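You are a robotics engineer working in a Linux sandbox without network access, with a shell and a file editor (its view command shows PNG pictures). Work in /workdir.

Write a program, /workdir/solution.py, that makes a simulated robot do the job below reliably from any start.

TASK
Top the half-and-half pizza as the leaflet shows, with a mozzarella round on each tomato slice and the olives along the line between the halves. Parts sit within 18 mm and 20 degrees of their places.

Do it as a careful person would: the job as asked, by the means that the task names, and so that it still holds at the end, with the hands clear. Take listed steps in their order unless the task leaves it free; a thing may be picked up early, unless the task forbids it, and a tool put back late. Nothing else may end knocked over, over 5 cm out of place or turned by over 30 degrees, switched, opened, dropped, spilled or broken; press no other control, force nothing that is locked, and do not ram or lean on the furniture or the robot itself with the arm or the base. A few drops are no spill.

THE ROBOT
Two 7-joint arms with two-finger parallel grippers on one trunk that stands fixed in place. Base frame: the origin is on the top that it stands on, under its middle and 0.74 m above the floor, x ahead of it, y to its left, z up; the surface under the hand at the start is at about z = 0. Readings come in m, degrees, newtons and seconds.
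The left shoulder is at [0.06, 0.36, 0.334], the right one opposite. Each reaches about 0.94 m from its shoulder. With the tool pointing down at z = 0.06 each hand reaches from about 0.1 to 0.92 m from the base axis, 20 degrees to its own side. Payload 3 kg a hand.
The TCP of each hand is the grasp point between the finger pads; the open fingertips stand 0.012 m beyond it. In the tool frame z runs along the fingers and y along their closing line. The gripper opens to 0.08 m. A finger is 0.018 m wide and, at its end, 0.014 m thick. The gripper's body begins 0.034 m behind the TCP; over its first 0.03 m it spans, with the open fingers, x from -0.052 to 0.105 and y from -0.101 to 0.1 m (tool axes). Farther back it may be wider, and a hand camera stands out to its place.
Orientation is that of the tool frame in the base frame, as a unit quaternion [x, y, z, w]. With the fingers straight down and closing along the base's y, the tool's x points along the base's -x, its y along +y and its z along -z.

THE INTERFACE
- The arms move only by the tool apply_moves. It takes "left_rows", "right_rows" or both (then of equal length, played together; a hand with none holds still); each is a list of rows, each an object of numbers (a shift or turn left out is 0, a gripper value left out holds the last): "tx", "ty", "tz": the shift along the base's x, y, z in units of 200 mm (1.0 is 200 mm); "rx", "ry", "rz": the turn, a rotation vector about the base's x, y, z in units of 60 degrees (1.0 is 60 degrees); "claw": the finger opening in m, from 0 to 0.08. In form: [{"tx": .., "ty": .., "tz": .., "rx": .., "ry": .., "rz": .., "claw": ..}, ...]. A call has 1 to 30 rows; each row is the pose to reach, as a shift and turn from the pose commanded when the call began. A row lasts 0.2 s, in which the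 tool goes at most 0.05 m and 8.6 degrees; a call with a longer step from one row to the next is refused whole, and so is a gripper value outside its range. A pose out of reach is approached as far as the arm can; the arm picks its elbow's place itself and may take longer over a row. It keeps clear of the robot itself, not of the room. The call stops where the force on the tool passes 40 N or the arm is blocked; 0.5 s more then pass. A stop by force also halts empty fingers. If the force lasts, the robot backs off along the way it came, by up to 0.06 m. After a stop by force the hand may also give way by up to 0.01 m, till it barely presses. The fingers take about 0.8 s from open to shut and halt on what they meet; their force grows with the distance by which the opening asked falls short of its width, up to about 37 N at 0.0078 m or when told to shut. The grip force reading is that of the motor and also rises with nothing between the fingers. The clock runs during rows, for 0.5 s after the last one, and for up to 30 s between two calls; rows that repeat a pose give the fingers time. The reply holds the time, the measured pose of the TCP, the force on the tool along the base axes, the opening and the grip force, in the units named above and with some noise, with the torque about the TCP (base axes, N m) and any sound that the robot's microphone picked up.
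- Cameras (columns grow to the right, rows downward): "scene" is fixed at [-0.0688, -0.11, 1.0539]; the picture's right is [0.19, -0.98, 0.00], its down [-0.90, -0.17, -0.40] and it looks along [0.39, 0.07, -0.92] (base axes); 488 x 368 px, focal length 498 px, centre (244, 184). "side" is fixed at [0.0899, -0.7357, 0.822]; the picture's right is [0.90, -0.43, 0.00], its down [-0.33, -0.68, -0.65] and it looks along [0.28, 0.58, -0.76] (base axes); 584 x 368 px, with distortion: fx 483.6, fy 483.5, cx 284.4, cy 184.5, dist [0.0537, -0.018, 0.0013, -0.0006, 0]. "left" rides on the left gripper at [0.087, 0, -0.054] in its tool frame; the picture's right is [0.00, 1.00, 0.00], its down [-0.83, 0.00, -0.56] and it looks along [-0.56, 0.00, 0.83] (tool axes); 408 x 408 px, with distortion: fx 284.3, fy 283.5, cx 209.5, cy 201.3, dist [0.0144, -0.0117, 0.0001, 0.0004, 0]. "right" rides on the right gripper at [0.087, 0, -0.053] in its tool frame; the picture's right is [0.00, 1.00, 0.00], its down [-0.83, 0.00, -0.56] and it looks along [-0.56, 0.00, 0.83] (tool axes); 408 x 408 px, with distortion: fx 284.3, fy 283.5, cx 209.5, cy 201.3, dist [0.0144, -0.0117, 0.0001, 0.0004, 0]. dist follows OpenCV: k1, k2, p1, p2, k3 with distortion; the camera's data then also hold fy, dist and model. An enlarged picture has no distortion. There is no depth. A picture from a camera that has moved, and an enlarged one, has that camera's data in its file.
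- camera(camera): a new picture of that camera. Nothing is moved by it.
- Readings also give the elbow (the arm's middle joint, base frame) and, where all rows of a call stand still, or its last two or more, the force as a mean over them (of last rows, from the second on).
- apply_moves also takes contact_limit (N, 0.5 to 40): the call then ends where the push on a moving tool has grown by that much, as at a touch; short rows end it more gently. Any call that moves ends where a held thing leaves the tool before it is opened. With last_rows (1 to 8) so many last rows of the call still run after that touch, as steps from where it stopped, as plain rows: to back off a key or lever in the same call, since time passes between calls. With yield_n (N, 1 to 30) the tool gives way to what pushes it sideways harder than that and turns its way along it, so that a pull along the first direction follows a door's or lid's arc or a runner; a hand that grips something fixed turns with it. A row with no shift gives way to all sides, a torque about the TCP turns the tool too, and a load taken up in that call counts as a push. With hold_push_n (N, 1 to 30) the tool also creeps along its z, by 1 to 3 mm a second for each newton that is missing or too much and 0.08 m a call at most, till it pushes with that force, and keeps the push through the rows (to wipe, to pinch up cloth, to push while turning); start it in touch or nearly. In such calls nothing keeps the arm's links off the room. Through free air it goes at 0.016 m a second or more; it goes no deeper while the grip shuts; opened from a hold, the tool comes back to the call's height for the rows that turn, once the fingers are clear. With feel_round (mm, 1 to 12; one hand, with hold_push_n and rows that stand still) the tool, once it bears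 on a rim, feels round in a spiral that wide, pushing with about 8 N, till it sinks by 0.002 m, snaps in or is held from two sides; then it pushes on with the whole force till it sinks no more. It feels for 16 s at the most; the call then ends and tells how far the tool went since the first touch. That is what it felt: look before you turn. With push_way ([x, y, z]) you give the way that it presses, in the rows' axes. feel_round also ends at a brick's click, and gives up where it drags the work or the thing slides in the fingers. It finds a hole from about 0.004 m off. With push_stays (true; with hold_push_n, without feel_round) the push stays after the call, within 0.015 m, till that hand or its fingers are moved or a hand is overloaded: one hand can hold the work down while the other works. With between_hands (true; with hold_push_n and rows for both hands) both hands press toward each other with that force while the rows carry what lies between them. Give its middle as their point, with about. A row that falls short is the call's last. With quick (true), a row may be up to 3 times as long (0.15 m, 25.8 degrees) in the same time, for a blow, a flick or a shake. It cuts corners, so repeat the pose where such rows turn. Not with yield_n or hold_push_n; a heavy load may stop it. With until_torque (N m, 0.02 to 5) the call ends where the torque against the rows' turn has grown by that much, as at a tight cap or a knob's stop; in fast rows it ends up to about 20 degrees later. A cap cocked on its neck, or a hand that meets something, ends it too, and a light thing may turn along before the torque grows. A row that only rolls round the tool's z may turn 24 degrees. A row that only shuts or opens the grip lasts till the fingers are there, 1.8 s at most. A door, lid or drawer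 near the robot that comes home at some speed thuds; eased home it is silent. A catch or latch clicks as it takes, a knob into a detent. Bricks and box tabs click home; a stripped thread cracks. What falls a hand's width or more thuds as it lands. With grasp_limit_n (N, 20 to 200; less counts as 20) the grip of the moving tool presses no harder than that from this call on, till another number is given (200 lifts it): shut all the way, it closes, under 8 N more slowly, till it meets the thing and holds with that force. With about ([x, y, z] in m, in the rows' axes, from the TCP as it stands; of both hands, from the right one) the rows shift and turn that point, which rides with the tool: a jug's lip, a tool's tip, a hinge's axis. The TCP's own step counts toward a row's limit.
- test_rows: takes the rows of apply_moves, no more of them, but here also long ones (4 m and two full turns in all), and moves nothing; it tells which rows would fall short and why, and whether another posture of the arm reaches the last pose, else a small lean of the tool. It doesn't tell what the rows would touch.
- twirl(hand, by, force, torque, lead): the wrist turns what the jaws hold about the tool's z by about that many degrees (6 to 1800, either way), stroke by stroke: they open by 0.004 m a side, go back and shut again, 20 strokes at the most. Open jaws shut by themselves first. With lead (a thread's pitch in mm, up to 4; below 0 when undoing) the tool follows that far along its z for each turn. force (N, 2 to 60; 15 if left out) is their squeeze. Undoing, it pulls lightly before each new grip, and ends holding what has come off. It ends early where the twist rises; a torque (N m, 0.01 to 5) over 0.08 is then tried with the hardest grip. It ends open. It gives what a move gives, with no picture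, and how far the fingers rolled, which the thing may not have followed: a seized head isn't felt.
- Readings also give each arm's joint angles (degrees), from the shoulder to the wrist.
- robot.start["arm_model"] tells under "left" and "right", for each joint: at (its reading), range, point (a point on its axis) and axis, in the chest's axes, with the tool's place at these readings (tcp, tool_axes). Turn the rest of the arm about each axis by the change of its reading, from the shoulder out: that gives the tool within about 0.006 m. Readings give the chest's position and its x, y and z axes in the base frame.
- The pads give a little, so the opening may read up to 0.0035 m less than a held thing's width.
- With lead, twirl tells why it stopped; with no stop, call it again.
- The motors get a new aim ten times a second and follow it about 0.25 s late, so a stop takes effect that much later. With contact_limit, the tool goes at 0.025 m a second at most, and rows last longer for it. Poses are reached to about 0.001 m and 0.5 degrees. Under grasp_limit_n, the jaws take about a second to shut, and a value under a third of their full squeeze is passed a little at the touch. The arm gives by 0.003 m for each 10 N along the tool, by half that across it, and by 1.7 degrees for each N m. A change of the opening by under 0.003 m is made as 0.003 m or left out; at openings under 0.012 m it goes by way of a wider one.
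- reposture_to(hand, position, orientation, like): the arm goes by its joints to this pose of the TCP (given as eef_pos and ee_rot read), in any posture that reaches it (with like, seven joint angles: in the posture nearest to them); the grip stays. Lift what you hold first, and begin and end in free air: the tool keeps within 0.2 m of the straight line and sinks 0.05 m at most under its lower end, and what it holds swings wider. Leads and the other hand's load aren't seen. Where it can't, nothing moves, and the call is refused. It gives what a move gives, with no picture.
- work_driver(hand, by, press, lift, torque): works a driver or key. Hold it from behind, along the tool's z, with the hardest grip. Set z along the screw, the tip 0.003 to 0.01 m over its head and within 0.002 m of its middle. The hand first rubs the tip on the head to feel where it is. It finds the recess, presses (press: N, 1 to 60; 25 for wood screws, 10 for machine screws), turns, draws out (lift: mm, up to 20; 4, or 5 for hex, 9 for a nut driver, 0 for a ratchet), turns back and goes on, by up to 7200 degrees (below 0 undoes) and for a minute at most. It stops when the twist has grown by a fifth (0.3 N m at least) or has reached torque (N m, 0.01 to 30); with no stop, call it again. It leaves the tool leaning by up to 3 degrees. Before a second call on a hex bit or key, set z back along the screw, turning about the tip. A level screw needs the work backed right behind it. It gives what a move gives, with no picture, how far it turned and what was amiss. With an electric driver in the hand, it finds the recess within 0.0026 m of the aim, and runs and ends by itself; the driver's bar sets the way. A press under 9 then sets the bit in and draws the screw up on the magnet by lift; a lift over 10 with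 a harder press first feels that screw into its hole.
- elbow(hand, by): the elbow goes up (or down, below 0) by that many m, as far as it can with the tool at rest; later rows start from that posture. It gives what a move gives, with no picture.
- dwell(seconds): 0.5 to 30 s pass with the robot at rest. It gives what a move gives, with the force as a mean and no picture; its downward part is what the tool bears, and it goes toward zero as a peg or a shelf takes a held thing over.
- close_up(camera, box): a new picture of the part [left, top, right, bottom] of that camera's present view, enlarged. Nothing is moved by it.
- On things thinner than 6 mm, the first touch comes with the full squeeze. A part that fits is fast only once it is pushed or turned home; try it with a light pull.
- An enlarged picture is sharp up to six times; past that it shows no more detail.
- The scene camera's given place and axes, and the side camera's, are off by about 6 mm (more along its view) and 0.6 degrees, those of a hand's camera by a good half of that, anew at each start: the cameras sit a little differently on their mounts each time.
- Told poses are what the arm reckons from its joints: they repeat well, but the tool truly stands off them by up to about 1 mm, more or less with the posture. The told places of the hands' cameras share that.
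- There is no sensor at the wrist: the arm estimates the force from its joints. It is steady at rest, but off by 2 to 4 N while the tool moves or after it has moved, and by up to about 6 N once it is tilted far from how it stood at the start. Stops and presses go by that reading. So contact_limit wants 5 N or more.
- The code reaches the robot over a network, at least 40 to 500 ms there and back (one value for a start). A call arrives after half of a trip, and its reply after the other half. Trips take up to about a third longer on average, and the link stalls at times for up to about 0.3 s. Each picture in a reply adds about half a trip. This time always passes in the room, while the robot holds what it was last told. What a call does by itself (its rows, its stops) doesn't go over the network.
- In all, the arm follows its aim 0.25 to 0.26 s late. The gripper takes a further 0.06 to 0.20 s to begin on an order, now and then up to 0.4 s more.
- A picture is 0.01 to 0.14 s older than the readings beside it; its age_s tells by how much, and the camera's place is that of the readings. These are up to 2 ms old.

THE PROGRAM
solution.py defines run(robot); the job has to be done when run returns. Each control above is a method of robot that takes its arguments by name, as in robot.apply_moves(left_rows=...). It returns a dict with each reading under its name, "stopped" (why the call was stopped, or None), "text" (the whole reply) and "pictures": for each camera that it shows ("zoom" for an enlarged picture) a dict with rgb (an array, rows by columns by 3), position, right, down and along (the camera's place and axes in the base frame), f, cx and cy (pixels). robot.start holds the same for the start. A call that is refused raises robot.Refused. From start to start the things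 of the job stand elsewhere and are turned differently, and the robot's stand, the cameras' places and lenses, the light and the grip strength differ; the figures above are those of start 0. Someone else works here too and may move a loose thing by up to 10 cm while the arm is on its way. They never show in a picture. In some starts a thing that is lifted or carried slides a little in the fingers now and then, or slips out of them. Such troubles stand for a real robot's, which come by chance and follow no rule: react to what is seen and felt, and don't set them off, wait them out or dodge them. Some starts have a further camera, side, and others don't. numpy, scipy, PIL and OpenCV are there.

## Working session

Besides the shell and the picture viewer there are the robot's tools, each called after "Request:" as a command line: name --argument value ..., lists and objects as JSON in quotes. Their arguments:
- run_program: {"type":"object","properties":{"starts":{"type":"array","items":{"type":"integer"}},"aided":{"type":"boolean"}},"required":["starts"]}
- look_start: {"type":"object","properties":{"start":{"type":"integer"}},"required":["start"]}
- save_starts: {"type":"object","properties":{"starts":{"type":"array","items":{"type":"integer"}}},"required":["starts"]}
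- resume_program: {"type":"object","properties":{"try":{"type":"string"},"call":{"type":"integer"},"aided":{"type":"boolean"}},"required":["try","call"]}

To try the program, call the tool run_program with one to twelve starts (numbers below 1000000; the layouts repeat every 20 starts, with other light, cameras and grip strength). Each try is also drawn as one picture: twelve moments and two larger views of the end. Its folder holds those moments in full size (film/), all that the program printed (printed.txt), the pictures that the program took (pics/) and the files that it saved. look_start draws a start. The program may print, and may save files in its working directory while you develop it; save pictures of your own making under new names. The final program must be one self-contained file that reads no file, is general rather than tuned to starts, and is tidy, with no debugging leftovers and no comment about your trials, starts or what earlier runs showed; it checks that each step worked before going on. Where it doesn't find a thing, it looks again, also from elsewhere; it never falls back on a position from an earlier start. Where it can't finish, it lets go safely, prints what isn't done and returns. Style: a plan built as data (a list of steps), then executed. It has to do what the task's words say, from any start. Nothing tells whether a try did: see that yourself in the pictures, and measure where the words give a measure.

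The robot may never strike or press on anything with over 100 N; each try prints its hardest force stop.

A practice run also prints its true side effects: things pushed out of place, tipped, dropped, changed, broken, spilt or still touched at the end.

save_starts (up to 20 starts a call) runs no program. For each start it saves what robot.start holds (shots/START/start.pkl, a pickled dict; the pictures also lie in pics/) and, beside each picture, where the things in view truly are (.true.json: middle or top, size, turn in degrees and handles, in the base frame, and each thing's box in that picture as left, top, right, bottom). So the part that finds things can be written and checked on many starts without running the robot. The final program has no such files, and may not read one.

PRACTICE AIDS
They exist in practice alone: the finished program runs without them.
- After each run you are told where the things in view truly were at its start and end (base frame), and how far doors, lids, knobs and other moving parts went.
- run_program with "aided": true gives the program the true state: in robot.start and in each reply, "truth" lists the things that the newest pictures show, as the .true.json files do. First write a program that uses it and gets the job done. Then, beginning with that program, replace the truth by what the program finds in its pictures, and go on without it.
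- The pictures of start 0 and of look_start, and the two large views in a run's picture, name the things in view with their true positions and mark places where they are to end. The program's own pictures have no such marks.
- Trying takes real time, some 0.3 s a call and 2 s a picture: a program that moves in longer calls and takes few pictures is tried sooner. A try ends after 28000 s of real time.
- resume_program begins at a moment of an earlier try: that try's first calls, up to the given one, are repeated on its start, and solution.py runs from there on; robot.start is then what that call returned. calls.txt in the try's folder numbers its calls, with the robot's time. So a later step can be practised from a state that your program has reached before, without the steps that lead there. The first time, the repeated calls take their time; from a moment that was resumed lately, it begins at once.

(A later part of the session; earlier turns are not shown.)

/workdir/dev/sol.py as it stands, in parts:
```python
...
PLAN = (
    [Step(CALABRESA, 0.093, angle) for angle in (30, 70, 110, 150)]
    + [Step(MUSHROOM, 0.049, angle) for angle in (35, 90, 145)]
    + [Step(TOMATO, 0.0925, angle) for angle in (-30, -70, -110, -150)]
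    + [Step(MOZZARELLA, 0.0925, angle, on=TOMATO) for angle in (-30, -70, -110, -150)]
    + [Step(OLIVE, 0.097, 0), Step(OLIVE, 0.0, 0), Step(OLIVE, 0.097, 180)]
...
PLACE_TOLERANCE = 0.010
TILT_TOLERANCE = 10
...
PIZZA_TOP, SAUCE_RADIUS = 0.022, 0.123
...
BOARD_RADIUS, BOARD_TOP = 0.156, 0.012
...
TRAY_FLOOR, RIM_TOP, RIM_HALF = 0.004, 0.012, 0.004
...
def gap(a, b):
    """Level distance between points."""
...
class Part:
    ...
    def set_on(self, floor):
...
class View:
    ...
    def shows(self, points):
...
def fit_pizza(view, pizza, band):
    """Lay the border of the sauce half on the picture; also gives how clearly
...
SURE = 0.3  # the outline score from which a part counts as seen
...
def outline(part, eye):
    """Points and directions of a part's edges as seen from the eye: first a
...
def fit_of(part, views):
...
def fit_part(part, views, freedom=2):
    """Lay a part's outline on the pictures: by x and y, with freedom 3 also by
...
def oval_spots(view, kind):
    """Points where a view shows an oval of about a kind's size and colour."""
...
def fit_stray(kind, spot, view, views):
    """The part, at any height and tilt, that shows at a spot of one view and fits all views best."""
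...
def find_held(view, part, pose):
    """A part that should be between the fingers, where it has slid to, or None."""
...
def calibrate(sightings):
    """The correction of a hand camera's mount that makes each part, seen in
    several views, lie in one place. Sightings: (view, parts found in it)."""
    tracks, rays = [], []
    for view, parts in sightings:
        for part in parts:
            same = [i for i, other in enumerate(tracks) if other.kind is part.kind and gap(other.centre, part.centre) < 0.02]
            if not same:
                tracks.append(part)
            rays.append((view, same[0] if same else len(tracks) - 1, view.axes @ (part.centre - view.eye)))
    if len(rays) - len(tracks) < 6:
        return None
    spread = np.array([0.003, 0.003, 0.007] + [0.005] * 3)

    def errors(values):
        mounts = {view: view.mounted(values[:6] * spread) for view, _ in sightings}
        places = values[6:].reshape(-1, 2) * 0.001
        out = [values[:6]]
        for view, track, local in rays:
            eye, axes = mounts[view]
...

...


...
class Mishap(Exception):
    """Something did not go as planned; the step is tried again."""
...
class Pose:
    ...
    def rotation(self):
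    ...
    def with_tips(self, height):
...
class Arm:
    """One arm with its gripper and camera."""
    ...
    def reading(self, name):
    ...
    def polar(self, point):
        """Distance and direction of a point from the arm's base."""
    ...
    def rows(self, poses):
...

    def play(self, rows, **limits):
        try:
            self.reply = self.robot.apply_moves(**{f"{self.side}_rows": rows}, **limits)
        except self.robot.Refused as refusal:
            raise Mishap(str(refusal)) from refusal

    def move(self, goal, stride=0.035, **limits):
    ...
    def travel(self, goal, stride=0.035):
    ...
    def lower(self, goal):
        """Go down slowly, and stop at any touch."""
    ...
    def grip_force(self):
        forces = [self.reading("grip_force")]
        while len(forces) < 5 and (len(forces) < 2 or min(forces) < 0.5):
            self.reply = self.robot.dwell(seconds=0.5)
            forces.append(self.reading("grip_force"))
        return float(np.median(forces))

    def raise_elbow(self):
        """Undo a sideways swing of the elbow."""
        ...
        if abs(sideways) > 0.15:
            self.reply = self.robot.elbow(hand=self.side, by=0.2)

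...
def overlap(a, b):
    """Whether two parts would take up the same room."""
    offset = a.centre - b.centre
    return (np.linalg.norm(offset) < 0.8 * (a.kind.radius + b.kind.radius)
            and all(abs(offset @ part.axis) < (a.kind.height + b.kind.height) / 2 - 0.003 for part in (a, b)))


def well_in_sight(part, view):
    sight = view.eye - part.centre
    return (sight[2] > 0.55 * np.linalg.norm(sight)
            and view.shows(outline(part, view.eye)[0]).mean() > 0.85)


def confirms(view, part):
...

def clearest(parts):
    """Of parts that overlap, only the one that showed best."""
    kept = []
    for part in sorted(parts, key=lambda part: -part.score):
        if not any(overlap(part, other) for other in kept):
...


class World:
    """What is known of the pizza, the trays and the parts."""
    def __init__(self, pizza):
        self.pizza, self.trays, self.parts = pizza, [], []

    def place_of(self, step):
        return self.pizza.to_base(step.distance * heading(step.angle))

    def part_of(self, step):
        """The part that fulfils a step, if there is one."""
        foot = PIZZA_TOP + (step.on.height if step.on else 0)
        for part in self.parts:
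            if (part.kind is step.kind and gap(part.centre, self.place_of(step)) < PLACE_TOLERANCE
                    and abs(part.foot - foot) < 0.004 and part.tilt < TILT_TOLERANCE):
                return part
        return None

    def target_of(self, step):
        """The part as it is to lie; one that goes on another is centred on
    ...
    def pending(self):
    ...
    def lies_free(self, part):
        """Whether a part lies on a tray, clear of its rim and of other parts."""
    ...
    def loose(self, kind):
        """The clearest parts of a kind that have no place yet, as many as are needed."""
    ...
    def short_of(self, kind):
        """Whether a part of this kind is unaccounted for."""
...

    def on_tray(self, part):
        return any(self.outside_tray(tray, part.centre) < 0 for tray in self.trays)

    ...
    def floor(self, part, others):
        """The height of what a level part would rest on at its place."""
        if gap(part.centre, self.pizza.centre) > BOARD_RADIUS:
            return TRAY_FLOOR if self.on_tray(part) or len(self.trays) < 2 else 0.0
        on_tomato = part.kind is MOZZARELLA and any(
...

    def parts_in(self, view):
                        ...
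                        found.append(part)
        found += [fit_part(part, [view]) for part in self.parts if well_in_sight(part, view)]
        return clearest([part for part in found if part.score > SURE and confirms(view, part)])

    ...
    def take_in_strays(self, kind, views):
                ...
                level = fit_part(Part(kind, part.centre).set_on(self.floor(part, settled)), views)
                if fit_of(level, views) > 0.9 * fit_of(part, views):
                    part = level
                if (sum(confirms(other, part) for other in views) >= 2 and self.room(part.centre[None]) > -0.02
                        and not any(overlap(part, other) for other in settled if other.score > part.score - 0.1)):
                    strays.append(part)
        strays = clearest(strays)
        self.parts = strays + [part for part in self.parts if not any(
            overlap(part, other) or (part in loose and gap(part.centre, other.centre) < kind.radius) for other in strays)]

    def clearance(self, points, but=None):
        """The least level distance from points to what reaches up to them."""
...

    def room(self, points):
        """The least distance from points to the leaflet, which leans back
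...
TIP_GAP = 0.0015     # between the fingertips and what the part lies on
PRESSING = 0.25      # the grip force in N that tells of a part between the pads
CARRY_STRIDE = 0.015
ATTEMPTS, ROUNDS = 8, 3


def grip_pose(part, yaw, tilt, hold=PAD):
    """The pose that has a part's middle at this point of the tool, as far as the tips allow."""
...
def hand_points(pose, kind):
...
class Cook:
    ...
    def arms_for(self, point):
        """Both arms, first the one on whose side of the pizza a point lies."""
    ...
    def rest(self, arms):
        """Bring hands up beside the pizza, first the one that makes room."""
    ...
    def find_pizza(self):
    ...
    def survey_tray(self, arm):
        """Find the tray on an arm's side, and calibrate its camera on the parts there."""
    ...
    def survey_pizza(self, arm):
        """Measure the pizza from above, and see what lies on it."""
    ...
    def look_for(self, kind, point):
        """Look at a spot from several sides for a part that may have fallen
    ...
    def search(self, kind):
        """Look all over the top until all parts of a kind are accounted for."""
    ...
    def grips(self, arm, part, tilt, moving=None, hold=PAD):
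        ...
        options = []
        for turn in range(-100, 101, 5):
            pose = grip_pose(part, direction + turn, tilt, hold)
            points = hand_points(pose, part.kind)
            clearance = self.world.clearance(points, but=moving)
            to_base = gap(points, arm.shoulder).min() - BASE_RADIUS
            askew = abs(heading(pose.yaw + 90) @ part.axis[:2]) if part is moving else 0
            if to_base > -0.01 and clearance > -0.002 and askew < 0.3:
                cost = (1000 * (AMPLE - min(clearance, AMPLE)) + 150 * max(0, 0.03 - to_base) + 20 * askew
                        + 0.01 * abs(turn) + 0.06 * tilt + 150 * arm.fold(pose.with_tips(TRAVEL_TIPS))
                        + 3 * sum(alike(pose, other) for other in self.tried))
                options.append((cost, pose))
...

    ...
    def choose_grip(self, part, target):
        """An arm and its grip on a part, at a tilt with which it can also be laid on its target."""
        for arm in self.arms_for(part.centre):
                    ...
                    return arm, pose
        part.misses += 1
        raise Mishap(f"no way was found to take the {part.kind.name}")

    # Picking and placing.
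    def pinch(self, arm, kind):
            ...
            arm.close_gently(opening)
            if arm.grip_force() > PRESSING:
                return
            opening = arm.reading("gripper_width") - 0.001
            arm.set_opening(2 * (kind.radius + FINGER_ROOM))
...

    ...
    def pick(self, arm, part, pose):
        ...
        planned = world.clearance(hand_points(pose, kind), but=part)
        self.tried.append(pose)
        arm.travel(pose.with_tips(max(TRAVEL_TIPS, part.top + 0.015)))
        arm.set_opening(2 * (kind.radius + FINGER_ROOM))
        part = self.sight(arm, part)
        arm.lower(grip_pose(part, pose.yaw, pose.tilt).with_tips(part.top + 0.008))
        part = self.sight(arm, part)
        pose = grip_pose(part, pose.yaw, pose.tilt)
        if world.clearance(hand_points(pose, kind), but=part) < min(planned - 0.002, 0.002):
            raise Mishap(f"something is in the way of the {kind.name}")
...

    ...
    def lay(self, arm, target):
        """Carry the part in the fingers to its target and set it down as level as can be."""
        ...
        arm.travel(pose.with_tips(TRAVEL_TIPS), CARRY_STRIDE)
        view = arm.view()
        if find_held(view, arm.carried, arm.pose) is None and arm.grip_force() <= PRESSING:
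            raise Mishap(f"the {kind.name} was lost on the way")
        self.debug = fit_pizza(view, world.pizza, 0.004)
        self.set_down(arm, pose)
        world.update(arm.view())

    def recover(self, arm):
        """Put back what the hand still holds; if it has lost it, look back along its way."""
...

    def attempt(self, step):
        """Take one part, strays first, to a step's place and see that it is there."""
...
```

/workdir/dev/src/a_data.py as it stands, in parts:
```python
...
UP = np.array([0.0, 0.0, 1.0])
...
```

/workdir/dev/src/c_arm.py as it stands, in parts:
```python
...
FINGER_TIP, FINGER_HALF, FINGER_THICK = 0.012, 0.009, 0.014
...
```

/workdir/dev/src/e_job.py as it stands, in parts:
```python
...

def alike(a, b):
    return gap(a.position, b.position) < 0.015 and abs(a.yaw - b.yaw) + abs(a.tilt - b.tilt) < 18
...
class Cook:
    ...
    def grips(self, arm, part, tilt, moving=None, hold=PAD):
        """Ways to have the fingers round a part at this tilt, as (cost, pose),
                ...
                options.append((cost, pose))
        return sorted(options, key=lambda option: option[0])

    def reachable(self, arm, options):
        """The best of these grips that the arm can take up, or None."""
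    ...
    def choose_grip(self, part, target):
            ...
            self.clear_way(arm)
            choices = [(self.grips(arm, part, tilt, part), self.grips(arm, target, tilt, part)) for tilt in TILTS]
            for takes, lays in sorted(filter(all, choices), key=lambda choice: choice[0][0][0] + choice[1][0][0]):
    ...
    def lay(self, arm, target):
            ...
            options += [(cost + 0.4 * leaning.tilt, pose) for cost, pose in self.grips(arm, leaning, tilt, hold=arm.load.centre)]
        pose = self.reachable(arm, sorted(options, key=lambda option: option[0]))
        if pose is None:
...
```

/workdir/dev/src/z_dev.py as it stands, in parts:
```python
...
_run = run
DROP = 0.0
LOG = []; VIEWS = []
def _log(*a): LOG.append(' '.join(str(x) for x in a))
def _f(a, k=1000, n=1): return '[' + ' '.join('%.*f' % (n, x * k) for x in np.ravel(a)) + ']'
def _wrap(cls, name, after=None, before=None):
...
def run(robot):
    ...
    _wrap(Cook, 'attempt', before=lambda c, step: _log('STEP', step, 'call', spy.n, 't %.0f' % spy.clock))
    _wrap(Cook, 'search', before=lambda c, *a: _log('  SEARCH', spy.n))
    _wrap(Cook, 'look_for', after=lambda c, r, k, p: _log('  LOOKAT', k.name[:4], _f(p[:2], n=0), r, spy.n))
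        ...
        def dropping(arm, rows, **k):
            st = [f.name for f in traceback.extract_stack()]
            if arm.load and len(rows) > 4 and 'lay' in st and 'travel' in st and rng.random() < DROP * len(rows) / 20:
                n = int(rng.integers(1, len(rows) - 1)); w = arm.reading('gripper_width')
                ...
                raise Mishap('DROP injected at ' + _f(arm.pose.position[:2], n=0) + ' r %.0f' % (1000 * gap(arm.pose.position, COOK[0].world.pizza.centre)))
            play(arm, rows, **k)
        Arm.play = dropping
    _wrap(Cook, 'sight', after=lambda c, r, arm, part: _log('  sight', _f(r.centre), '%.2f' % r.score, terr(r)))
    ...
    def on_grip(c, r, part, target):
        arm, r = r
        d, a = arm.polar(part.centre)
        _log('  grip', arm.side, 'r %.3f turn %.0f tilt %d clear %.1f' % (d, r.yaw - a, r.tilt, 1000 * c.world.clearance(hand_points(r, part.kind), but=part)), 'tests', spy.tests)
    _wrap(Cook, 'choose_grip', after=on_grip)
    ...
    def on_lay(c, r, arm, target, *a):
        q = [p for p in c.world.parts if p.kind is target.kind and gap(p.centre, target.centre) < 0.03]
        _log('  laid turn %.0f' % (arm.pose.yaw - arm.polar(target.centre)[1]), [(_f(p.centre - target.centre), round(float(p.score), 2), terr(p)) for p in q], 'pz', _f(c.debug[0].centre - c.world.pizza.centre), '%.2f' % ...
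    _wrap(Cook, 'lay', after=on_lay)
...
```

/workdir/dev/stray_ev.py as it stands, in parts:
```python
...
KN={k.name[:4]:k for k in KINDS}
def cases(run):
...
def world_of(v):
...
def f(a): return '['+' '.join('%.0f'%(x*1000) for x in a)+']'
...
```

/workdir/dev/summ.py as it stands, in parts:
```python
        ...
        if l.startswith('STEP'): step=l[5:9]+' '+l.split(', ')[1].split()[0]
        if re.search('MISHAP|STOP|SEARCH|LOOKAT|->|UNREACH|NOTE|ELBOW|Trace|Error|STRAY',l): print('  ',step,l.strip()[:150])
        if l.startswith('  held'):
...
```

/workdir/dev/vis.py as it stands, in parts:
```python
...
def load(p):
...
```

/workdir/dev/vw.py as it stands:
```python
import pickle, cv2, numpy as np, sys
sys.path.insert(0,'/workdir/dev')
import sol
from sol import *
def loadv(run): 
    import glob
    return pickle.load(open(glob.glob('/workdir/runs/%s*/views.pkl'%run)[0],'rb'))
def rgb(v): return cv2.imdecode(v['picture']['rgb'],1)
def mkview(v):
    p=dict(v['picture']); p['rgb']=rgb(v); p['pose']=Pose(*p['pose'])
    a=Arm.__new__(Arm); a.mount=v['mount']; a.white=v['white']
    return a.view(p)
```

```bash
cd /workdir/dev; cat > t1.py <<'EOF'
from stray_ev import *
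C=[c for r,ns in (('020_start8',(129,188,432,472)),('020_start10',(168,555))) for c in cases(r) if c[2] in ns]
def det(c):
    cv2.setNumThreads(1)
    run,k,n,vs=c; kind=KN[k]; w=world_of(vs[-1]); views=[mkview(v) for v in vs]
    t=[t for t in vs[-1]['truth'] if kind.name in t['name'] and (t['tilt']>5 or abs(t['centre'][2]-0.017)<0.002)][0]; o=['%s %d true %s tilt %s'%(k,n,f(t['centre']),t['tilt'])]
    for view in views:
        t0=time.time(); sp=[s for s in oval_spots(view,kind) if gap(s,t['centre'])<0.02]; t1=time.time()
        for s in sp[:2]:
            p=fit_stray(kind,s,view,views); l=fit_part(Part(kind,p.centre).set_on(w.floor(p,[])),views)
            o.append('   %s t%.0f fit %.2f s%.2f | level %s fit %.2f  (%.1fs %.1fs)'%(f(p.centre),p.tilt,fit_of(p,views),p.score,f(l.centre),fit_of(l,views),t1-t0,time.time()-t1))
    return '\n'.join(o)
with Pool() as p: print('\n'.join(p.map(det,C,1)))
EOF
time python3 t1.py
```

```text
cala 129 true [425 73 12] tilt 23
   [425 74 11] t23 fit 0.77 s0.78 | level [426 74 4] fit 0.67  (2.0s 0.9s)
   [425 74 12] t22 fit 0.77 s0.78 | level [426 74 4] fit 0.67  (2.0s 2.0s)
   [425 73 9] t14 fit 0.75 s0.78 | level [426 74 4] fit 0.67  (1.1s 0.9s)
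   [425 74 12] t23 fit 0.77 s0.78 | level [426 74 4] fit 0.67  (1.1s 1.9s)
   [425 74 12] t22 fit 0.77 s0.78 | level [426 74 4] fit 0.67  (1.0s 0.8s)
   [425 73 8] t12 fit 0.75 s0.78 | level [426 74 4] fit 0.67  (1.0s 1.7s)
   [425 74 12] t23 fit 0.77 s0.78 | level [426 74 4] fit 0.67  (2.0s 0.8s)
   [424 75 14] t39 fit 0.63 s0.61 | level [426 74 4] fit 0.67  (2.0s 1.7s)
cala 188 true [382 148 17] tilt 0
   [381 149 16] t6 fit 0.84 s0.86 | level [384 149 4] fit 0.59  (1.8s 0.9s)
   [381 149 16] t6 fit 0.84 s0.86 | level [384 149 4] fit 0.60  (1.8s 2.2s)
   [381 149 16] t6 fit 0.84 s0.86 | level [384 149 4] fit 0.60  (1.3s 0.8s)
   [382 149 19] t20 fit 0.71 s0.72 | level [384 149 4] fit 0.59  (1.3s 1.7s)
   [381 149 16] t6 fit 0.84 s0.86 | level [384 149 4] fit 0.60  (1.0s 0.8s)
   [381 149 16] t6 fit 0.84 s0.86 | level [384 149 4] fit 0.59  (1.0s 1.7s)
   [381 149 16] t6 fit 0.84 s0.86 | level [384 149 4] fit 0.60  (1.9s 0.8s)
   [385 155 10] t27 fit 0.40 s0.39 | level [383 149 8] fit 0.66  (1.9s 1.6s)
toma 432 true [511 -361 17] tilt 22
   [511 -363 15] t13 fit 0.84 s0.86 | level [513 -363 8] fit 0.76  (1.6s 0.7s)
   [511 -362 17] t25 fit 0.83 s0.84 | level [513 -363 8] fit 0.76  (1.6s 1.7s)
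   [512 -363 14] t13 fit 0.84 s0.86 | level [513 -363 8] fit 0.76  (1.1s 0.9s)
   [500 -375 12] t36 fit 0.24 s0.18 | level [498 -373 8] fit 0.18  (1.1s 1.7s)
   [511 -363 15] t13 fit 0.84 s0.86 | level [513 -363 8] fit 0.76  (1.1s 0.8s)
   [511 -363 16] t18 fit 0.84 s0.85 | level [513 -363 8] fit 0.76  (1.1s 1.6s)
   [511 -363 15] t13 fit 0.84 s0.86 | level [513 -363 8] fit 0.76  (2.0s 0.8s)
   [511 -363 15] t20 fit 0.83 s0.85 | level [513 -363 8] fit 0.76  (2.0s 1.6s)
toma 472 true [491 -226 11] tilt 17
   [491 -226 11] t15 fit 0.83 s0.86 | level [492 -226 4] fit 0.76  (1.6s 0.8s)
   [498 -223 8] t40 fit 0.35 s0.26 | level [492 -226 4] fit 0.76  (1.6s 1.6s)
   [491 -227 11] t15 fit 0.83 s0.86 | level [492 -226 4] fit 0.76  (1.1s 0.8s)
   [491 -227 11] t16 fit 0.83 s0.86 | level [492 -226 4] fit 0.76  (1.1s 1.8s)
   [491 -226 11] t16 fit 0.83 s0.86 | level [492 -226 4] fit 0.76  (1.1s 0.9s)
   [491 -227 11] t15 fit 0.83 s0.86 | level [492 -226 4] fit 0.76  (1.1s 1.9s)
   [491 -227 11] t15 fit 0.83 s0.86 | level [492 -226 4] fit 0.76  (1.9s 0.8s)
   [491 -227 11] t15 fit 0.83 s0.86 | level [492 -226 4] fit 0.76  (1.9s 1.7s)
cala 168 true [390 98 13] tilt 25
   [390 99 10] t9 fit 0.74 s0.77 | level [391 98 4] fit 0.65  (1.8s 0.8s)
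   [391 98 7] t21 fit 0.61 s0.66 | level [391 98 4] fit 0.65  (1.8s 1.9s)
   [390 99 11] t8 fit 0.74 s0.77 | level [391 98 4] fit 0.65  (1.2s 0.8s)
   [390 99 10] t9 fit 0.74 s0.77 | level [391 98 4] fit 0.64  (1.2s 1.7s)
   [390 98 13] t26 fit 0.77 s0.79 | level [391 98 4] fit 0.65  (1.0s 0.8s)
   [390 98 14] t26 fit 0.77 s0.78 | level [391 98 4] fit 0.65  (1.0s 1.6s)
   [390 98 13] t26 fit 0.77 s0.79 | level [391 98 4] fit 0.65  (2.0s 0.8s)
   [390 98 13] t26 fit 0.77 s0.79 | level [391 98 4] fit 0.65  (2.0s 1.7s)
toma 555 true [440 -313 15] tilt 17
   [440 -313 15] t17 fit 0.89 s0.90 | level [441 -313 8] fit 0.82  (1.6s 0.8s)
   [440 -313 14] t17 fit 0.89 s0.90 | level [441 -313 8] fit 0.82  (1.6s 1.8s)
   [440 -313 15] t17 fit 0.89 s0.91 | level [441 -313 8] fit 0.82  (1.2s 1.0s)
   [440 -313 15] t17 fit 0.89 s0.91 | level [441 -313 8] fit 0.82  (1.2s 1.9s)
   [440 -313 15] t18 fit 0.89 s0.91 | level [441 -313 8] fit 0.82  (1.1s 0.8s)
   [440 -313 14] t17 fit 0.89 s0.90 | level [441 -313 8] fit 0.82  (1.1s 1.7s)
   [440 -313 15] t17 fit 0.89 s0.91 | level [441 -313 8] fit 0.82  (2.0s 0.8s)
   [440 -313 15] t18 fit 0.89 s0.90 | level [441 -313 8] fit 0.82  (2.0s 1.7s)
real	0m41.002s
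user	1m16.258s
sys	0m0.817s
```

```bash
cd /workdir/dev; cp -r src src_v1; python3 - <<'EOF'
import re
def sub(fn, old, new):
    s=open(fn).read(); assert s.count(old)==1,(fn,old,s.count(old)); open(fn,'w').write(s.replace(old,new))
W='src/d_world.py'; J='src/e_job.py'; A='src/c_arm.py'
sub(W,'''    offset = a.centre - b.centre
    return (np''','''    offset = a.centre - b.centre
    if a.kind is b.kind and gap(a.centre, b.centre) < a.kind.radius / 3:
        return True
    return (np''')
sub(W,'''    sight = view.eye - part.centre
    return (sight[2] > 0.55 * np.linalg.norm(sight)
            and view.shows(outline(part, view.eye)[0]).mean() > 0.85)''','''    """Whether a view looks down on nearly all of a part, and not at its edge."""
    sight = (view.eye - part.centre) / np.linalg.norm(view.eye - part.centre)
    return (sight[2] > 0.55 and abs(sight @ part.axis) > 0.25
            and view.shows(outline(part, view.eye)[0]).mean() > 0.85)''')
sub(W,'''def clearest(parts):
    """Of parts that overlap, only the one that showed best."""
    kept = []
    for part in sorted(parts, key=lambda part: -part.score):''','''def clearest(parts, merit):
    """Of parts that overlap, only the one with the most merit."""
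    kept = []
    for part in sorted(parts, key=merit, reverse=True):''')
sub(W,'''        self.pizza, self.trays, self.parts = pizza, [], []
''','''        self.pizza, self.trays, self.parts = pizza, [], []
        self.homes = []  # where the parts lay on the trays
''')
sub(W,'''    def on_tray(self, part):''','''    def on_board(self, part):
        return gap(part.centre, self.pizza.centre) < BOARD_RADIUS

    def on_tray(self, part):''')
sub(W,'''        if gap(part.centre, self.pizza.centre) > BOARD_RADIUS:
            return TRAY''','''        if not self.on_board(part):
            return TRAY''')
sub(W,'''        found += [fit_part(part, [view]) for part in self.parts if well_in_sight(part, view)]
        return clearest([part for part in found if part.score > SURE and confirms(view, part)])''','''        known = [fit_part(part, [view]) for part in self.parts if well_in_sight(part, view)]
        return clearest([part for part in found + known if confirms(view, part)],
                        lambda part: part.score + 0.05 * (part in known))''')
sub(W,'''                if fit_of(level, views) > 0.9 * fit_of(part, views):
                    part = level
                if (sum(confirms(other, part) for other in views) >= 2 and self.room(part.centre[None]) > -0.02
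                        and not any(overlap(part, other) for other in settled if other.score > part.score - 0.1)):
                    strays.append(part)
        strays = clearest(strays)
''','''                if fit_of(level, views) > fit_of(part, views) - 0.03:
                    part = level
                witnesses = 3 if part.tilt > 35 and not self.on_board(part) else 2  # a tray's corner looks like that
                if (sum(confirms(other, part) for other in views) >= witnesses
                        and part.foot > -0.005 and self.room(part.centre[None]) > -0.02
                        and not any(overlap(part, other) for other in settled if other.score > part.score - 0.1)):
                    strays.append(part)
        strays = clearest(strays, lambda part: fit_of(part, views))
''')
sub(W,'''    def clearance(self, points, but=None):''','''    def crowding(self, spot, moving, margin):
        """The parts within a margin of one that is to be moved, or of its
        target, nearest first; for a part that bears another, that other."""
        def apart(part):
            return gap(part.centre, spot.centre) - part.kind.radius - spot.kind.radius

        others = [part for part in self.parts if part is not moving and not part.misses]
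        near = sorted((part for part in others if apart(part) < margin and part.top > spot.foot + 0.002), key=apart)
        return [max((other for other in others if gap(other.centre, part.centre) < part.kind.radius),
                    key=lambda other: other.top) for part in near]

    def vacancy(self, part):
        """The part as it would lie at the freest place of the tray on its side."""
        def merit(home):
            same_side = (home[1] > self.pizza.centre[1]) == (part.centre[1] > self.pizza.centre[1])
            return same_side, min(gap(home, other.centre) for other in self.parts)

        return Part(part.kind, max(self.homes, key=merit)).set_on(TRAY_FLOOR)

    def clearance(self, points, but=None):''')

sub(A,'''    def play(self, rows, **limits):
        try:
            self.reply = self.robot.apply_moves(**{f"{self.side}_rows": rows}, **limits)
        except self.robot.Refused as refusal:
            raise Mishap(str(refusal)) from refusal
''','''    def order(self, control, **arguments):
        try:
            self.reply = control(**arguments)
        except self.robot.Refused as refusal:
            raise Mishap(str(refusal)) from refusal

    def play(self, rows, **limits):
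        self.order(self.robot.apply_moves, **{f"{self.side}_rows": rows}, **limits)
''')
sub(A,'''        forces = [self.reading("grip_force")]
        while len(forces) < 5 and (len(forces) < 2 or min(forces) < 0.5):
            self.reply = self.robot.dwell(seconds=0.5)
            forces.append(self.reading("grip_force"))
        return float(np.median(forces))
''','''        """The mean of a few readings; of more if the force is as faint as their noise."""
        forces = []
        while len(forces) < 2 or (len(forces) < 6 and np.mean(forces) < 0.75):
            self.order(self.robot.dwell, seconds=0.5)
            forces.append(self.reading("grip_force"))
        return float(np.mean(forces))
''')
sub(A,'''self.reply = self.robot.elbow(hand=self.side, by=0.2)''','''self.order(self.robot.elbow, hand=self.side, by=0.2)''')

sub(J,'''PRESSING = 0.25      # the grip force in N that tells of a part between the pads
CARRY_STRIDE = 0.015
ATTEMPTS, ROUNDS = 8, 3
''','''PRESSING = 0.25      # the grip force in N that tells of a part between the pads
FIRM = 0.4           # the grip force in N that carries it safely
CARRY_STRIDE = 0.015
ATTEMPTS, ROUNDS = 8, 4
''')
sub(J,'''        for turn in range(-100, 101, 5):
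            pose = grip_pose(part, direction + turn, tilt, hold)
            points = hand_points(pose, part.kind)
            clearance = self.world.clearance(points, but=moving)
''','''        for turn in range(-100, 101, 5):
            pose = grip_pose(part, direction + turn, tilt, hold)
            shallow = part is moving and self.world.clearance(hand_points(pose, part.kind), but=part) < 0
            if shallow:  # the tips stay above what is beside it
                pose = pose.with_tips(part.centre[2] + (part.kind.height / 2 - part.kind.dome) / 2 - 0.002)
            points = hand_points(pose, part.kind)
            clearance = self.world.clearance(points, but=moving)
''')
sub(J,'''                        + 3 * sum(alike''','''                        + 8 * shallow + 3 * sum(alike''')
sub(J,'''        """An arm and its grip on a part, at a tilt with which it can also be laid on its target."""''',
'''        """An arm and its grip on a part, at a tilt with which it can also be laid on its target; or None."""''')
sub(J,'''        part.misses += 1
        raise Mishap(f"no way was found to take the {part.kind.name}")
''','''        return None
''')
sub(J,'''            if arm.grip_force() > PRESSING:
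                return
            opening''','''            if arm.grip_force() > FIRM:
                return
            opening''')
sub(J,'''        self.tried.append(pose)
        arm.travel(pose.with_tips(max(''','''        hold = pose.rotation.inv().apply(part.centre - pose.position)
        self.tried.append(pose)
        arm.travel(pose.with_tips(max(''')
sub(J,'''arm.lower(grip_pose(part, pose.yaw, pose.tilt).with_tips''','''arm.lower(grip_pose(part, pose.yaw, pose.tilt, hold).with_tips''')
sub(J,'''        pose = grip_pose(part, pose.yaw, pose.tilt)
        if world''','''        pose = grip_pose(part, pose.yaw, pose.tilt, hold)
        if world''')
s=open(J).read()
i=s.index('    def attempt(self, step):')
s=s[:i]+'''    def transfer(self, part, target):
        """Try to take a part to a target and find out where it then is; False if no grip allows it."""
        world, kind = self.world, part.kind
        grip = self.choose_grip(part, target)
        if grip is None:
            return False
        arm, pose = grip
        try:
            self.pick(arm, part, pose)
            self.lay(arm, target)
        except Mishap as mishap:
            print(f"Moving a {kind.name}: {mishap}")
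            if arm.load:
                self.recover(arm)
            elif world.short_of(kind):
                self.look_for(kind, part.centre)
        else:
            if not world.part_at(target):
                self.look_for(kind, target.centre)
        arm.raise_elbow()
        return True

    # The steps.

    def attempt(self, step):
        """Take one part, strays first, to a step's place; or else put aside one that is in its way."""
        world = self.world
        part = max(world.loose(step.kind), key=lambda part: (
            not world.lies_free(part), self.arms_for(part.centre)[0].polar(part.centre)[0]))
        target = world.target_of(step)
        in_the_way = world.crowding(target, part, 0)
        if not in_the_way and self.transfer(part, target):
            return
        for other in in_the_way or world.crowding(part, part, 0.01) or world.crowding(target, part, 0.01):
            if self.transfer(other, world.vacancy(other)):
                return
        part.misses += 1
        raise Mishap(f"no way was found to move the {part.kind.name}")

    def carry_out(self, step):
        world, self.tried, searched = self.world, [], False
        for _ in range(ATTEMPTS):
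            try:
                if world.part_of(step) or not world.target_of(step):
                    return
                if world.loose(step.kind):
                    self.attempt(step)
                elif not searched:
                    searched = True
                    self.search(step.kind)
            except Mishap as mishap:
                print(f"{step}: {mishap}")

    def inspect(self):
        """Look the pizza over; a part counts as placed only if it shows now."""
        world = self.world
        world.parts = [part for part in world.parts if not world.on_board(part)]
        self.survey_pizza(self.right)
        for step in PLAN:
            if not world.part_of(step):
                self.look_for(step.kind, world.place_of(step))

    def work(self):
        world = self.world = World(self.find_pizza())
        self.rest(self.arms)
        for arm in self.arms:
            self.survey_tray(arm)
        world.homes = [part.centre for part in world.parts if not world.on_board(part)]
        self.survey_pizza(self.left)
        for _ in range(ROUNDS):
            for step in PLAN:
                self.carry_out(step)
            self.inspect()
            if not world.pending():
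                return

    def withdraw(self):
        """Put back anything that is still held, and take the hands away."""
        for arm in self.arms:
            if arm.load:
                self.recover(arm)
        if self.world:
            self.rest(self.arms)


def run(robot):
    cook = Cook(robot)
    for stage in (cook.work, cook.withdraw):
        try:
            stage()
        except Mishap as mishap:
            print(f"Stopped: {mishap}")
    for step in cook.world.pending() if cook.world else PLAN:
        print(f"Not done: {step}")
'''
open(J,'w').write(s)
sub(J,'''        self.debug = fit_pizza(view, world.pizza, 0.004)
''','')
sub(J,'''        view = arm.view()
        if find_held(view, arm.carried, arm.pose) is None and''','''        if find_held(arm.view(), arm.carried, arm.pose) is None and''')
sub(W,'''    def part_of(self, step):
        """The part that fulfils a step, if there is one."""
        foot = PIZZA_TOP + (step.on.height if step.on else 0)
        for part in self.parts:
            if (part.kind is step.kind and gap(part.centre, self.place_of(step)) < PLACE_TOLERANCE
                    and abs(part.foot - foot) < 0.004 and part.tilt < TILT_TOLERANCE):
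                return part
        return None
''','''    def part_at(self, target):
        """The part that lies as a target says, if there is one."""
        for part in self.parts:
            if (part.kind is target.kind and gap(part.centre, target.centre) < PLACE_TOLERANCE
                    and abs(part.foot - target.foot) < 0.004 and part.tilt < TILT_TOLERANCE):
                return part
        return None

    def part_of(self, step):
        """The part that fulfils a step, if there is one."""
        foot = PIZZA_TOP + (step.on.height if step.on else 0)
        return self.part_at(Part(step.kind, self.place_of(step)).set_on(foot))
''')
Z='src/z_dev.py'
sub(Z,''', 'pz', _f(c.debug[0].centre - c.world.pizza.centre), '%.2f' % c.debug[1])''',')')
sub(Z,'''        arm, r = r
''','''        if r is None: return _log('  NOGRIP', part.kind.name[:4], _f(part.centre, n=0))
        arm, r = r
''')
sub(Z,"""'tests', spy.tests)""","""'tests', spy.tests, part.kind.name[:4], 'tips %.1f' % (1000 * (r.position[2] - r.tip_depth - part.foot)))""")
sub(Z,"""    _wrap(Cook, 'search',""","""    _wrap(World, 'vacancy', after=lambda w, r, p: _log('  PARK', p.kind.name[:4], _f(p.centre, n=0), _f(r.centre, n=0)))
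    _wrap(Cook, 'search',""")
s=open(Z).read()
i=s.index("            if arm.load and len(rows) > 4"); j=s.index("            play(arm, rows, **k)\n        Arm.play")
s=s[:i]+'''            if arm.load and len(rows) > 2 and 'lay' in st and 'travel' in st and len(DROPS) < 5 and (not ONLY or arm.load.kind.name[:4] in ONLY):
                pz = COOK[0].world.pizza.centre
                ok = [i for i in range(1, len(rows) - 1) if not ONLY or gap(arm.pose.position + 0.2 * np.array([rows[i][c] for c in ('tx', 'ty', 'tz')]), pz) < 0.112]
                if ok and rng.random() < (DROP if ONLY else DROP * len(rows) / 20):
                    n = int(rng.choice(ok)); w = arm.reading('gripper_width'); DROPS.append(n)
                    play(arm, rows[:n] + [dict(r, claw=w + 0.004) for r in rows[n:n + 2]]); play(arm, [{'claw': w}])
                    raise Mishap('DROP injected at ' + _f(arm.pose.position[:2], n=0) + ' r %.0f' % (1000 * gap(arm.pose.position, pz)))
'''+s[j:]
s=s.replace("DROP = 0.0\n","DROP = 0.0\nONLY = ''\n")
open(Z,'w').write(s)
EOF
cat > build.sh <<'EOF'
#!/bin/bash
cd /workdir/dev/src; cat a_data.py b_vision.py c_arm.py d_world.py e_job.py > ../sol.py
if [ "$1" = final ]; then grep -v '\.debug = ' ../sol.py > /workdir/solution.py; else cat ../sol.py z_dev.py | sed "s/^DROP = 0.0/DROP = ${1:-0.0}/; s/^ONLY = ''/ONLY = '$2'/" > /workdir/solution.py; fi
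python3 -m py_compile /workdir/solution.py && wc -l /workdir/solution.py; python3 -m pyflakes ../sol.py 2>/dev/null
EOF
sed -i "s/UNREACH|NOTE/UNREACH|NOGRIP|PARK|NOTE/" summ.py; ./build.sh 0.45 'mozz oliv'
```

```text
1436 /workdir/solution.py
```

```bash
cd /workdir/dev; cat > ed.py <<'EOF'
def sub(fn, old, new):
    s=open(fn).read(); assert s.count(old)==1,(fn,old,s.count(old)); open(fn,'w').write(s.replace(old,new))
D='src/a_data.py'; V='src/b_vision.py'; W='src/d_world.py'; J='src/e_job.py'; A='src/c_arm.py'; Z='src/z_dev.py'
EOF
python3 - <<'EOF'
from ed import *
sub(J,'''            shallow = part is moving and self.world.clearance(hand_points(pose, part.kind), but=part) < 0
            if shallow:  # the tips stay above what is beside it
                pose = pose.with_tips(part.centre[2] + (part.kind.height / 2 - part.kind.dome) / 2 - 0.002)
''','')
sub(J,'''+ 8 * shallow + 3 * sum(alike''','''+ 3 * sum(alike''')
sub(J,'''    def reachable(self, arm, options):''','''    def takes(self, arm, part, tilt):
        """Grips to pick a part up with: between the pads or, as a last resort, with the very tips."""
        kind = part.kind
        tips = UP * (FINGER_TIP + kind.height / 2 - kind.dome - (0.002 if kind.dome else 0.004))
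        shallow = [(cost + 6.5, pose) for cost, pose in self.grips(arm, part, tilt, part, tips)]
        return sorted(self.grips(arm, part, tilt, part) + shallow, key=cost_of)

    def reachable(self, arm, options):''')
sub(J,'''        return sorted(options, key=lambda option: option[0])

    def takes''','''        return sorted(options, key=cost_of)

    def takes''')
sub(J,'''sorted(options, key=lambda option: option[0]))''','''sorted(options, key=cost_of))''')
sub(J,'''def alike(a, b):''','''def cost_of(option):
    return option[0]


def alike(a, b):''')
sub(J,'''(self.grips(arm, part, tilt, part), self.grips(arm, target''','''(self.takes(arm, part, tilt), self.grips(arm, target''')
EOF
./build.sh 0.45 'mozz oliv'
```

```text
1444 /workdir/solution.py
```

Request:
run_program --starts '[41,49]' --aided true

```text
start 41: the program ran to its end; ended at 1151 s after 778 calls; force stops 0; side effects: none; picture: runs/024_start41/film.png
truly, at the start (base frame, m): calabresa slice middle [0.252, 0.383, 0.009], turned -179.0 degrees; calabresa slice middle [0.316, 0.374, 0.009], turned -119.0 degrees; calabresa slice middle [0.375, 0.364, 0.009], turned -103.0 degrees; calabresa slice middle [0.439, 0.357, 0.009], turned -132.0 degrees; mushroom cap middle [0.261, 0.282, 0.012], turned -169.0 degrees; mushroom cap middle [0.332, 0.27, 0.012], turned 4.0 degrees; mushroom cap middle [0.398, 0.26, 0.012], turned 22.0 degrees; tomato slice middle [0.265, -0.377, 0.009], turned 139.0 degrees; tomato slice middle [0.326, -0.37, 0.009], turned -155.0 degrees; tomato slice middle [0.385, -0.365, 0.009], turned -78.0 degrees; tomato slice middle [0.449, -0.362, 0.009], turned -105.0 degrees; mozzarella round middle [0.26, -0.316, 0.01], turned -64.0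 degrees; mozzarella round middle [0.323, -0.312, 0.01], turned -145.0 degrees; mozzarella round middle [0.384, -0.307, 0.01], turned 77.0 degrees; mozzarella round middle [0.446, -0.302, 0.01], turned 6.0 degrees; black olive middle [0.286, -0.26, 0.014], turned -127.0 degrees
truly, at the end (base frame, m): calabresa slice middle [0.252, 0.056, 0.026], turned 151.0 degrees; calabresa slice middle [0.299, 0.096, 0.026], turned -170.0 degrees; calabresa slice middle [0.362, 0.095, 0.026], turned 165.0 degrees; calabresa slice middle [0.412, 0.055, 0.026], turned -117.0 degrees; mushroom cap middle [0.291, 0.038, 0.029], turned -157.0 degrees; mushroom cap middle [0.331, 0.06, 0.029], turned 5.0 degrees; mushroom cap middle [0.371, 0.037, 0.029], turned 44.0 degrees; tomato slice middle [0.25, -0.035, 0.026], turned 103.0 degrees; tomato slice middle [0.298, -0.076, 0.026], turned -63.0 degrees; tomato slice middle [0.361, -0.077, 0.026], turned 55.0 degrees; tomato slice middle [0.412, -0.035, 0.026], turned -76.0 degrees; mozzarella round middle [0.412, -0.034, 0.037], turned -34.0 degrees; mozzarella round middle [0.25, -0.032, 0.037], turned 3.0 degrees; mozzarella round middle [0.299, -0.075, 0.037], turned 118.0 degrees; mozzarella round middle [0.36, -0.077, 0.037], turned 22.0 degrees; black olive middle [0.233, 0.01, 0.031], turned -81.0 degrees
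Moving a mozzarella round: DROP injected at [410 -37] r 92
Moving a mozzarella round: stopped in row 9 (right hand): the force on the tool changed by as much as was asked; the commanded pose now lies on the row's line, as far along as the tool got
Moving a mozzarella round: DROP injected at [282 -65] r 89
Moving a mozzarella round: DROP injected at [250 -35] r 92
Moving a olive: DROP injected at [291 -50] r 72

start 49: the program ran to its end; ended at 1126 s after 774 calls; force stops 0; side effects: none; picture: runs/024_start49/film.png
truly, at the start (base frame, m): calabresa slice middle [0.231, 0.282, 0.009], turned -169.0 degrees; calabresa slice middle [0.296, 0.285, 0.009], turned -108.0 degrees; calabresa slice middle [0.355, 0.286, 0.009], turned -93.0 degrees; calabresa slice middle [0.42, 0.291, 0.009], turned -122.0 degrees; mushroom cap middle [0.258, 0.185, 0.012], turned -158.0 degrees; mushroom cap middle [0.33, 0.185, 0.012], turned 15.0 degrees; mushroom cap middle [0.397, 0.188, 0.012], turned 33.0 degrees; tomato slice middle [0.307, -0.509, 0.009], turned 156.0 degrees; tomato slice middle [0.364, -0.484, 0.009], turned -138.0 degrees; tomato slice middle [0.418, -0.462, 0.009], turned -62.0 degrees; tomato slice middle [0.478, -0.441, 0.009], turned -88.0 degrees; mozzarella round middle [0.284, -0.451, 0.01], turned -47.0 degrees; mozzarella round middle [0.343, -0.429, 0.01], turned -128.0 degrees; mozzarella round middle [0.4, -0.407, 0.01], turned 94.0 degrees; mozzarella round middle [0.459, -0.385, 0.01], turned 23.0 degrees; black olive middle [0.294, -0.39, 0.014], turned -110.0 degrees
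truly, at the end (base frame, m): calabresa slice middle [0.299, -0.042, 0.026], turned 161.0 degrees; calabresa slice middle [0.349, -0.002, 0.026], turned -142.0 degrees; calabresa slice middle [0.412, -0.002, 0.026], turned -173.0 degrees; calabresa slice middle [0.461, -0.044, 0.026], turned -96.0 degrees; mushroom cap middle [0.34, -0.06, 0.029], turned -132.0 degrees; mushroom cap middle [0.38, -0.04, 0.029], turned -34.0 degrees; mushroom cap middle [0.421, -0.062, 0.029], turned 50.0 degrees; tomato slice middle [0.296, -0.13, 0.026], turned -165.0 degrees; tomato slice middle [0.346, -0.176, 0.026], turned -63.0 degrees; tomato slice middle [0.411, -0.176, 0.026], turned 45.0 degrees; tomato slice middle [0.459, -0.136, 0.026], turned -102.0 degrees; mozzarella round middle [0.297, -0.132, 0.037], turned 118.0 degrees; mozzarella round middle [0.346, -0.176, 0.037], turned -82.0 degrees; mozzarella round middle [0.41, -0.176, 0.037], turned 130.0 degrees; mozzarella round middle [0.459, -0.136, 0.037], turned 55.0 degrees; black olive middle [0.38, -0.089, 0.032], turned 23.0 degrees
Moving a mozzarella round: DROP injected at [302 -132] r 89
Moving a mozzarella round: DROP injected at [311 -146] r 90
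Moving a olive: DROP injected at [380 -87] r 1
Moving a olive: DROP injected at [346 -96] r 34
```

```bash
cd /workdir/dev; python3 summ.py 024 | grep -v 'held True' | cut -c1-170
```

```text
== 024_start41 END calls 778 cpu 169
   mozz -30 MISHAP call 413 DROP injected at [410 -37] r 92
   mozz -30 held False 0.17 False [0.9 -1.6 1.2]
   mozz -30 STRAY [('[422 -63 36]', 10, 0.72, 'err[-0.8 0.2 0.1] tilt 7')] true []
   mozz -30 LOOKAT mozz [410 -37] True 433
   mozz -70 STOP call 441 stopped in row 9 (right hand): the force on the tool changed by as much as was asked; the commanded pose now lies on the row's line, as 
   mozz -70 MISHAP call 441 stopped in row 9 (right hand): the force on the tool changed by as much as was asked; the commanded
   mozz -150 MISHAP call 510 DROP injected at [282 -65] r 89
   mozz -150 held False 0.06 False [-6.0 0.5 -5.9]
   mozz -150 STRAY [('[269 -65 38]', 72, 0.43, 'err[-0.1 0.6 -0.2] tilt 73')] true []
   mozz -150 LOOKAT mozz [282 -65] True 530
   mozz -150 STRAY [('[254 -26 37]', 0, 0.76, 'err[-1.5 -0.0 0.0] tilt 0')] true []
   mozz -150 LOOKAT mozz [249 -35] True 564
   mozz -150 MISHAP call 586 DROP injected at [250 -35] r 92
   mozz -150 LOOKAT mozz [254 -26] True 601
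   oliv 180 MISHAP call 681 DROP injected at [291 -50] r 72
   oliv 180 held False 0.16 False [0.4 -0.3 -4.5]
   oliv 180 STRAY [('[285 -23 32]', 0, 0.71, 'err[-0.4 0.5 1.0] tilt 121')] true []
   oliv 180 LOOKAT oliv [291 -50] True 701
   oliv 180 STOP call 721 stopped in row 10 (right hand): the force on the tool changed by as much as was asked; the commanded pose now lies on the row's line, as
   oliv 180 MISHAP call 721 stopped in row 10 (right hand): the force on the tool changed by as much as was asked; the commanded
   oliv 180 LOOKAT cala [410 57] True 733
   oliv 180 LOOKAT mozz [409 -36] True 739
   oliv 180 LOOKAT oliv [426 10] True 742
   mozz -30 LOOKAT cala [362 98] True 776
   final n 18 maxoff 4 minscore 0.41  cala0 mush0 toma0 mozz0 oliv0 all 18
   held>=0.06 force 0.02..4.80 sight>=0.32 err<=2.3 tilt<=35 clear>=3.7 
== 024_start49 END calls 774 cpu 175
   mozz -150 MISHAP call 478 DROP injected at [302 -132] r 89
   mozz -150 held False 0.35 False [2.4 -1.7 9.9]
   mozz -150 STRAY [('[318 -158 36]', 6, 0.78, 'err[0.5 -0.9 -0.8] tilt 0')] true []
   mozz -150 LOOKAT mozz [302 -132] True 498
   mozz -150 MISHAP call 516 DROP injected at [311 -146] r 90
   mozz -150 STOP call 525 stopped in row 8 (right hand): the force on the tool changed by as much as was asked; the commanded pose now lies on the row's line, as 
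   mozz -150 MISHAP call 525 stopped in row 8 (right hand): the force on the tool changed by as much as was asked; the commanded
   mozz -150 STRAY [('[308 -145 36]', 6, 0.76, 'err[0.8 -1.2 -0.7] tilt 0')] true []
   mozz -150 LOOKAT mozz [318 -158] True 540
   oliv 0 MISHAP call 606 DROP injected at [380 -87] r 1
   oliv 0 STRAY [] true []
   oliv 0 LOOKAT oliv [354 -370] False 640
   oliv 0 STRAY [] true []
   oliv 0 LOOKAT oliv [354 -370] False 658
   oliv 180 MISHAP call 711 DROP injected at [346 -96] r 34
   oliv 180 STRAY [('[349 -97 32]', 0, 0.58, 'err?')] true []
   oliv 180 LOOKAT oliv [386 -109] True 735
   oliv 180 LOOKAT cala [414 -3] True 772
   final n 18 maxoff 6 minscore 0.40  cala0 mush0 toma0 mozz0 oliv0 all 18
   held>=0.35 force 0.03..1.80 sight>=0.34 err<=20.7 tilt<=35 clear>=3.0 
```

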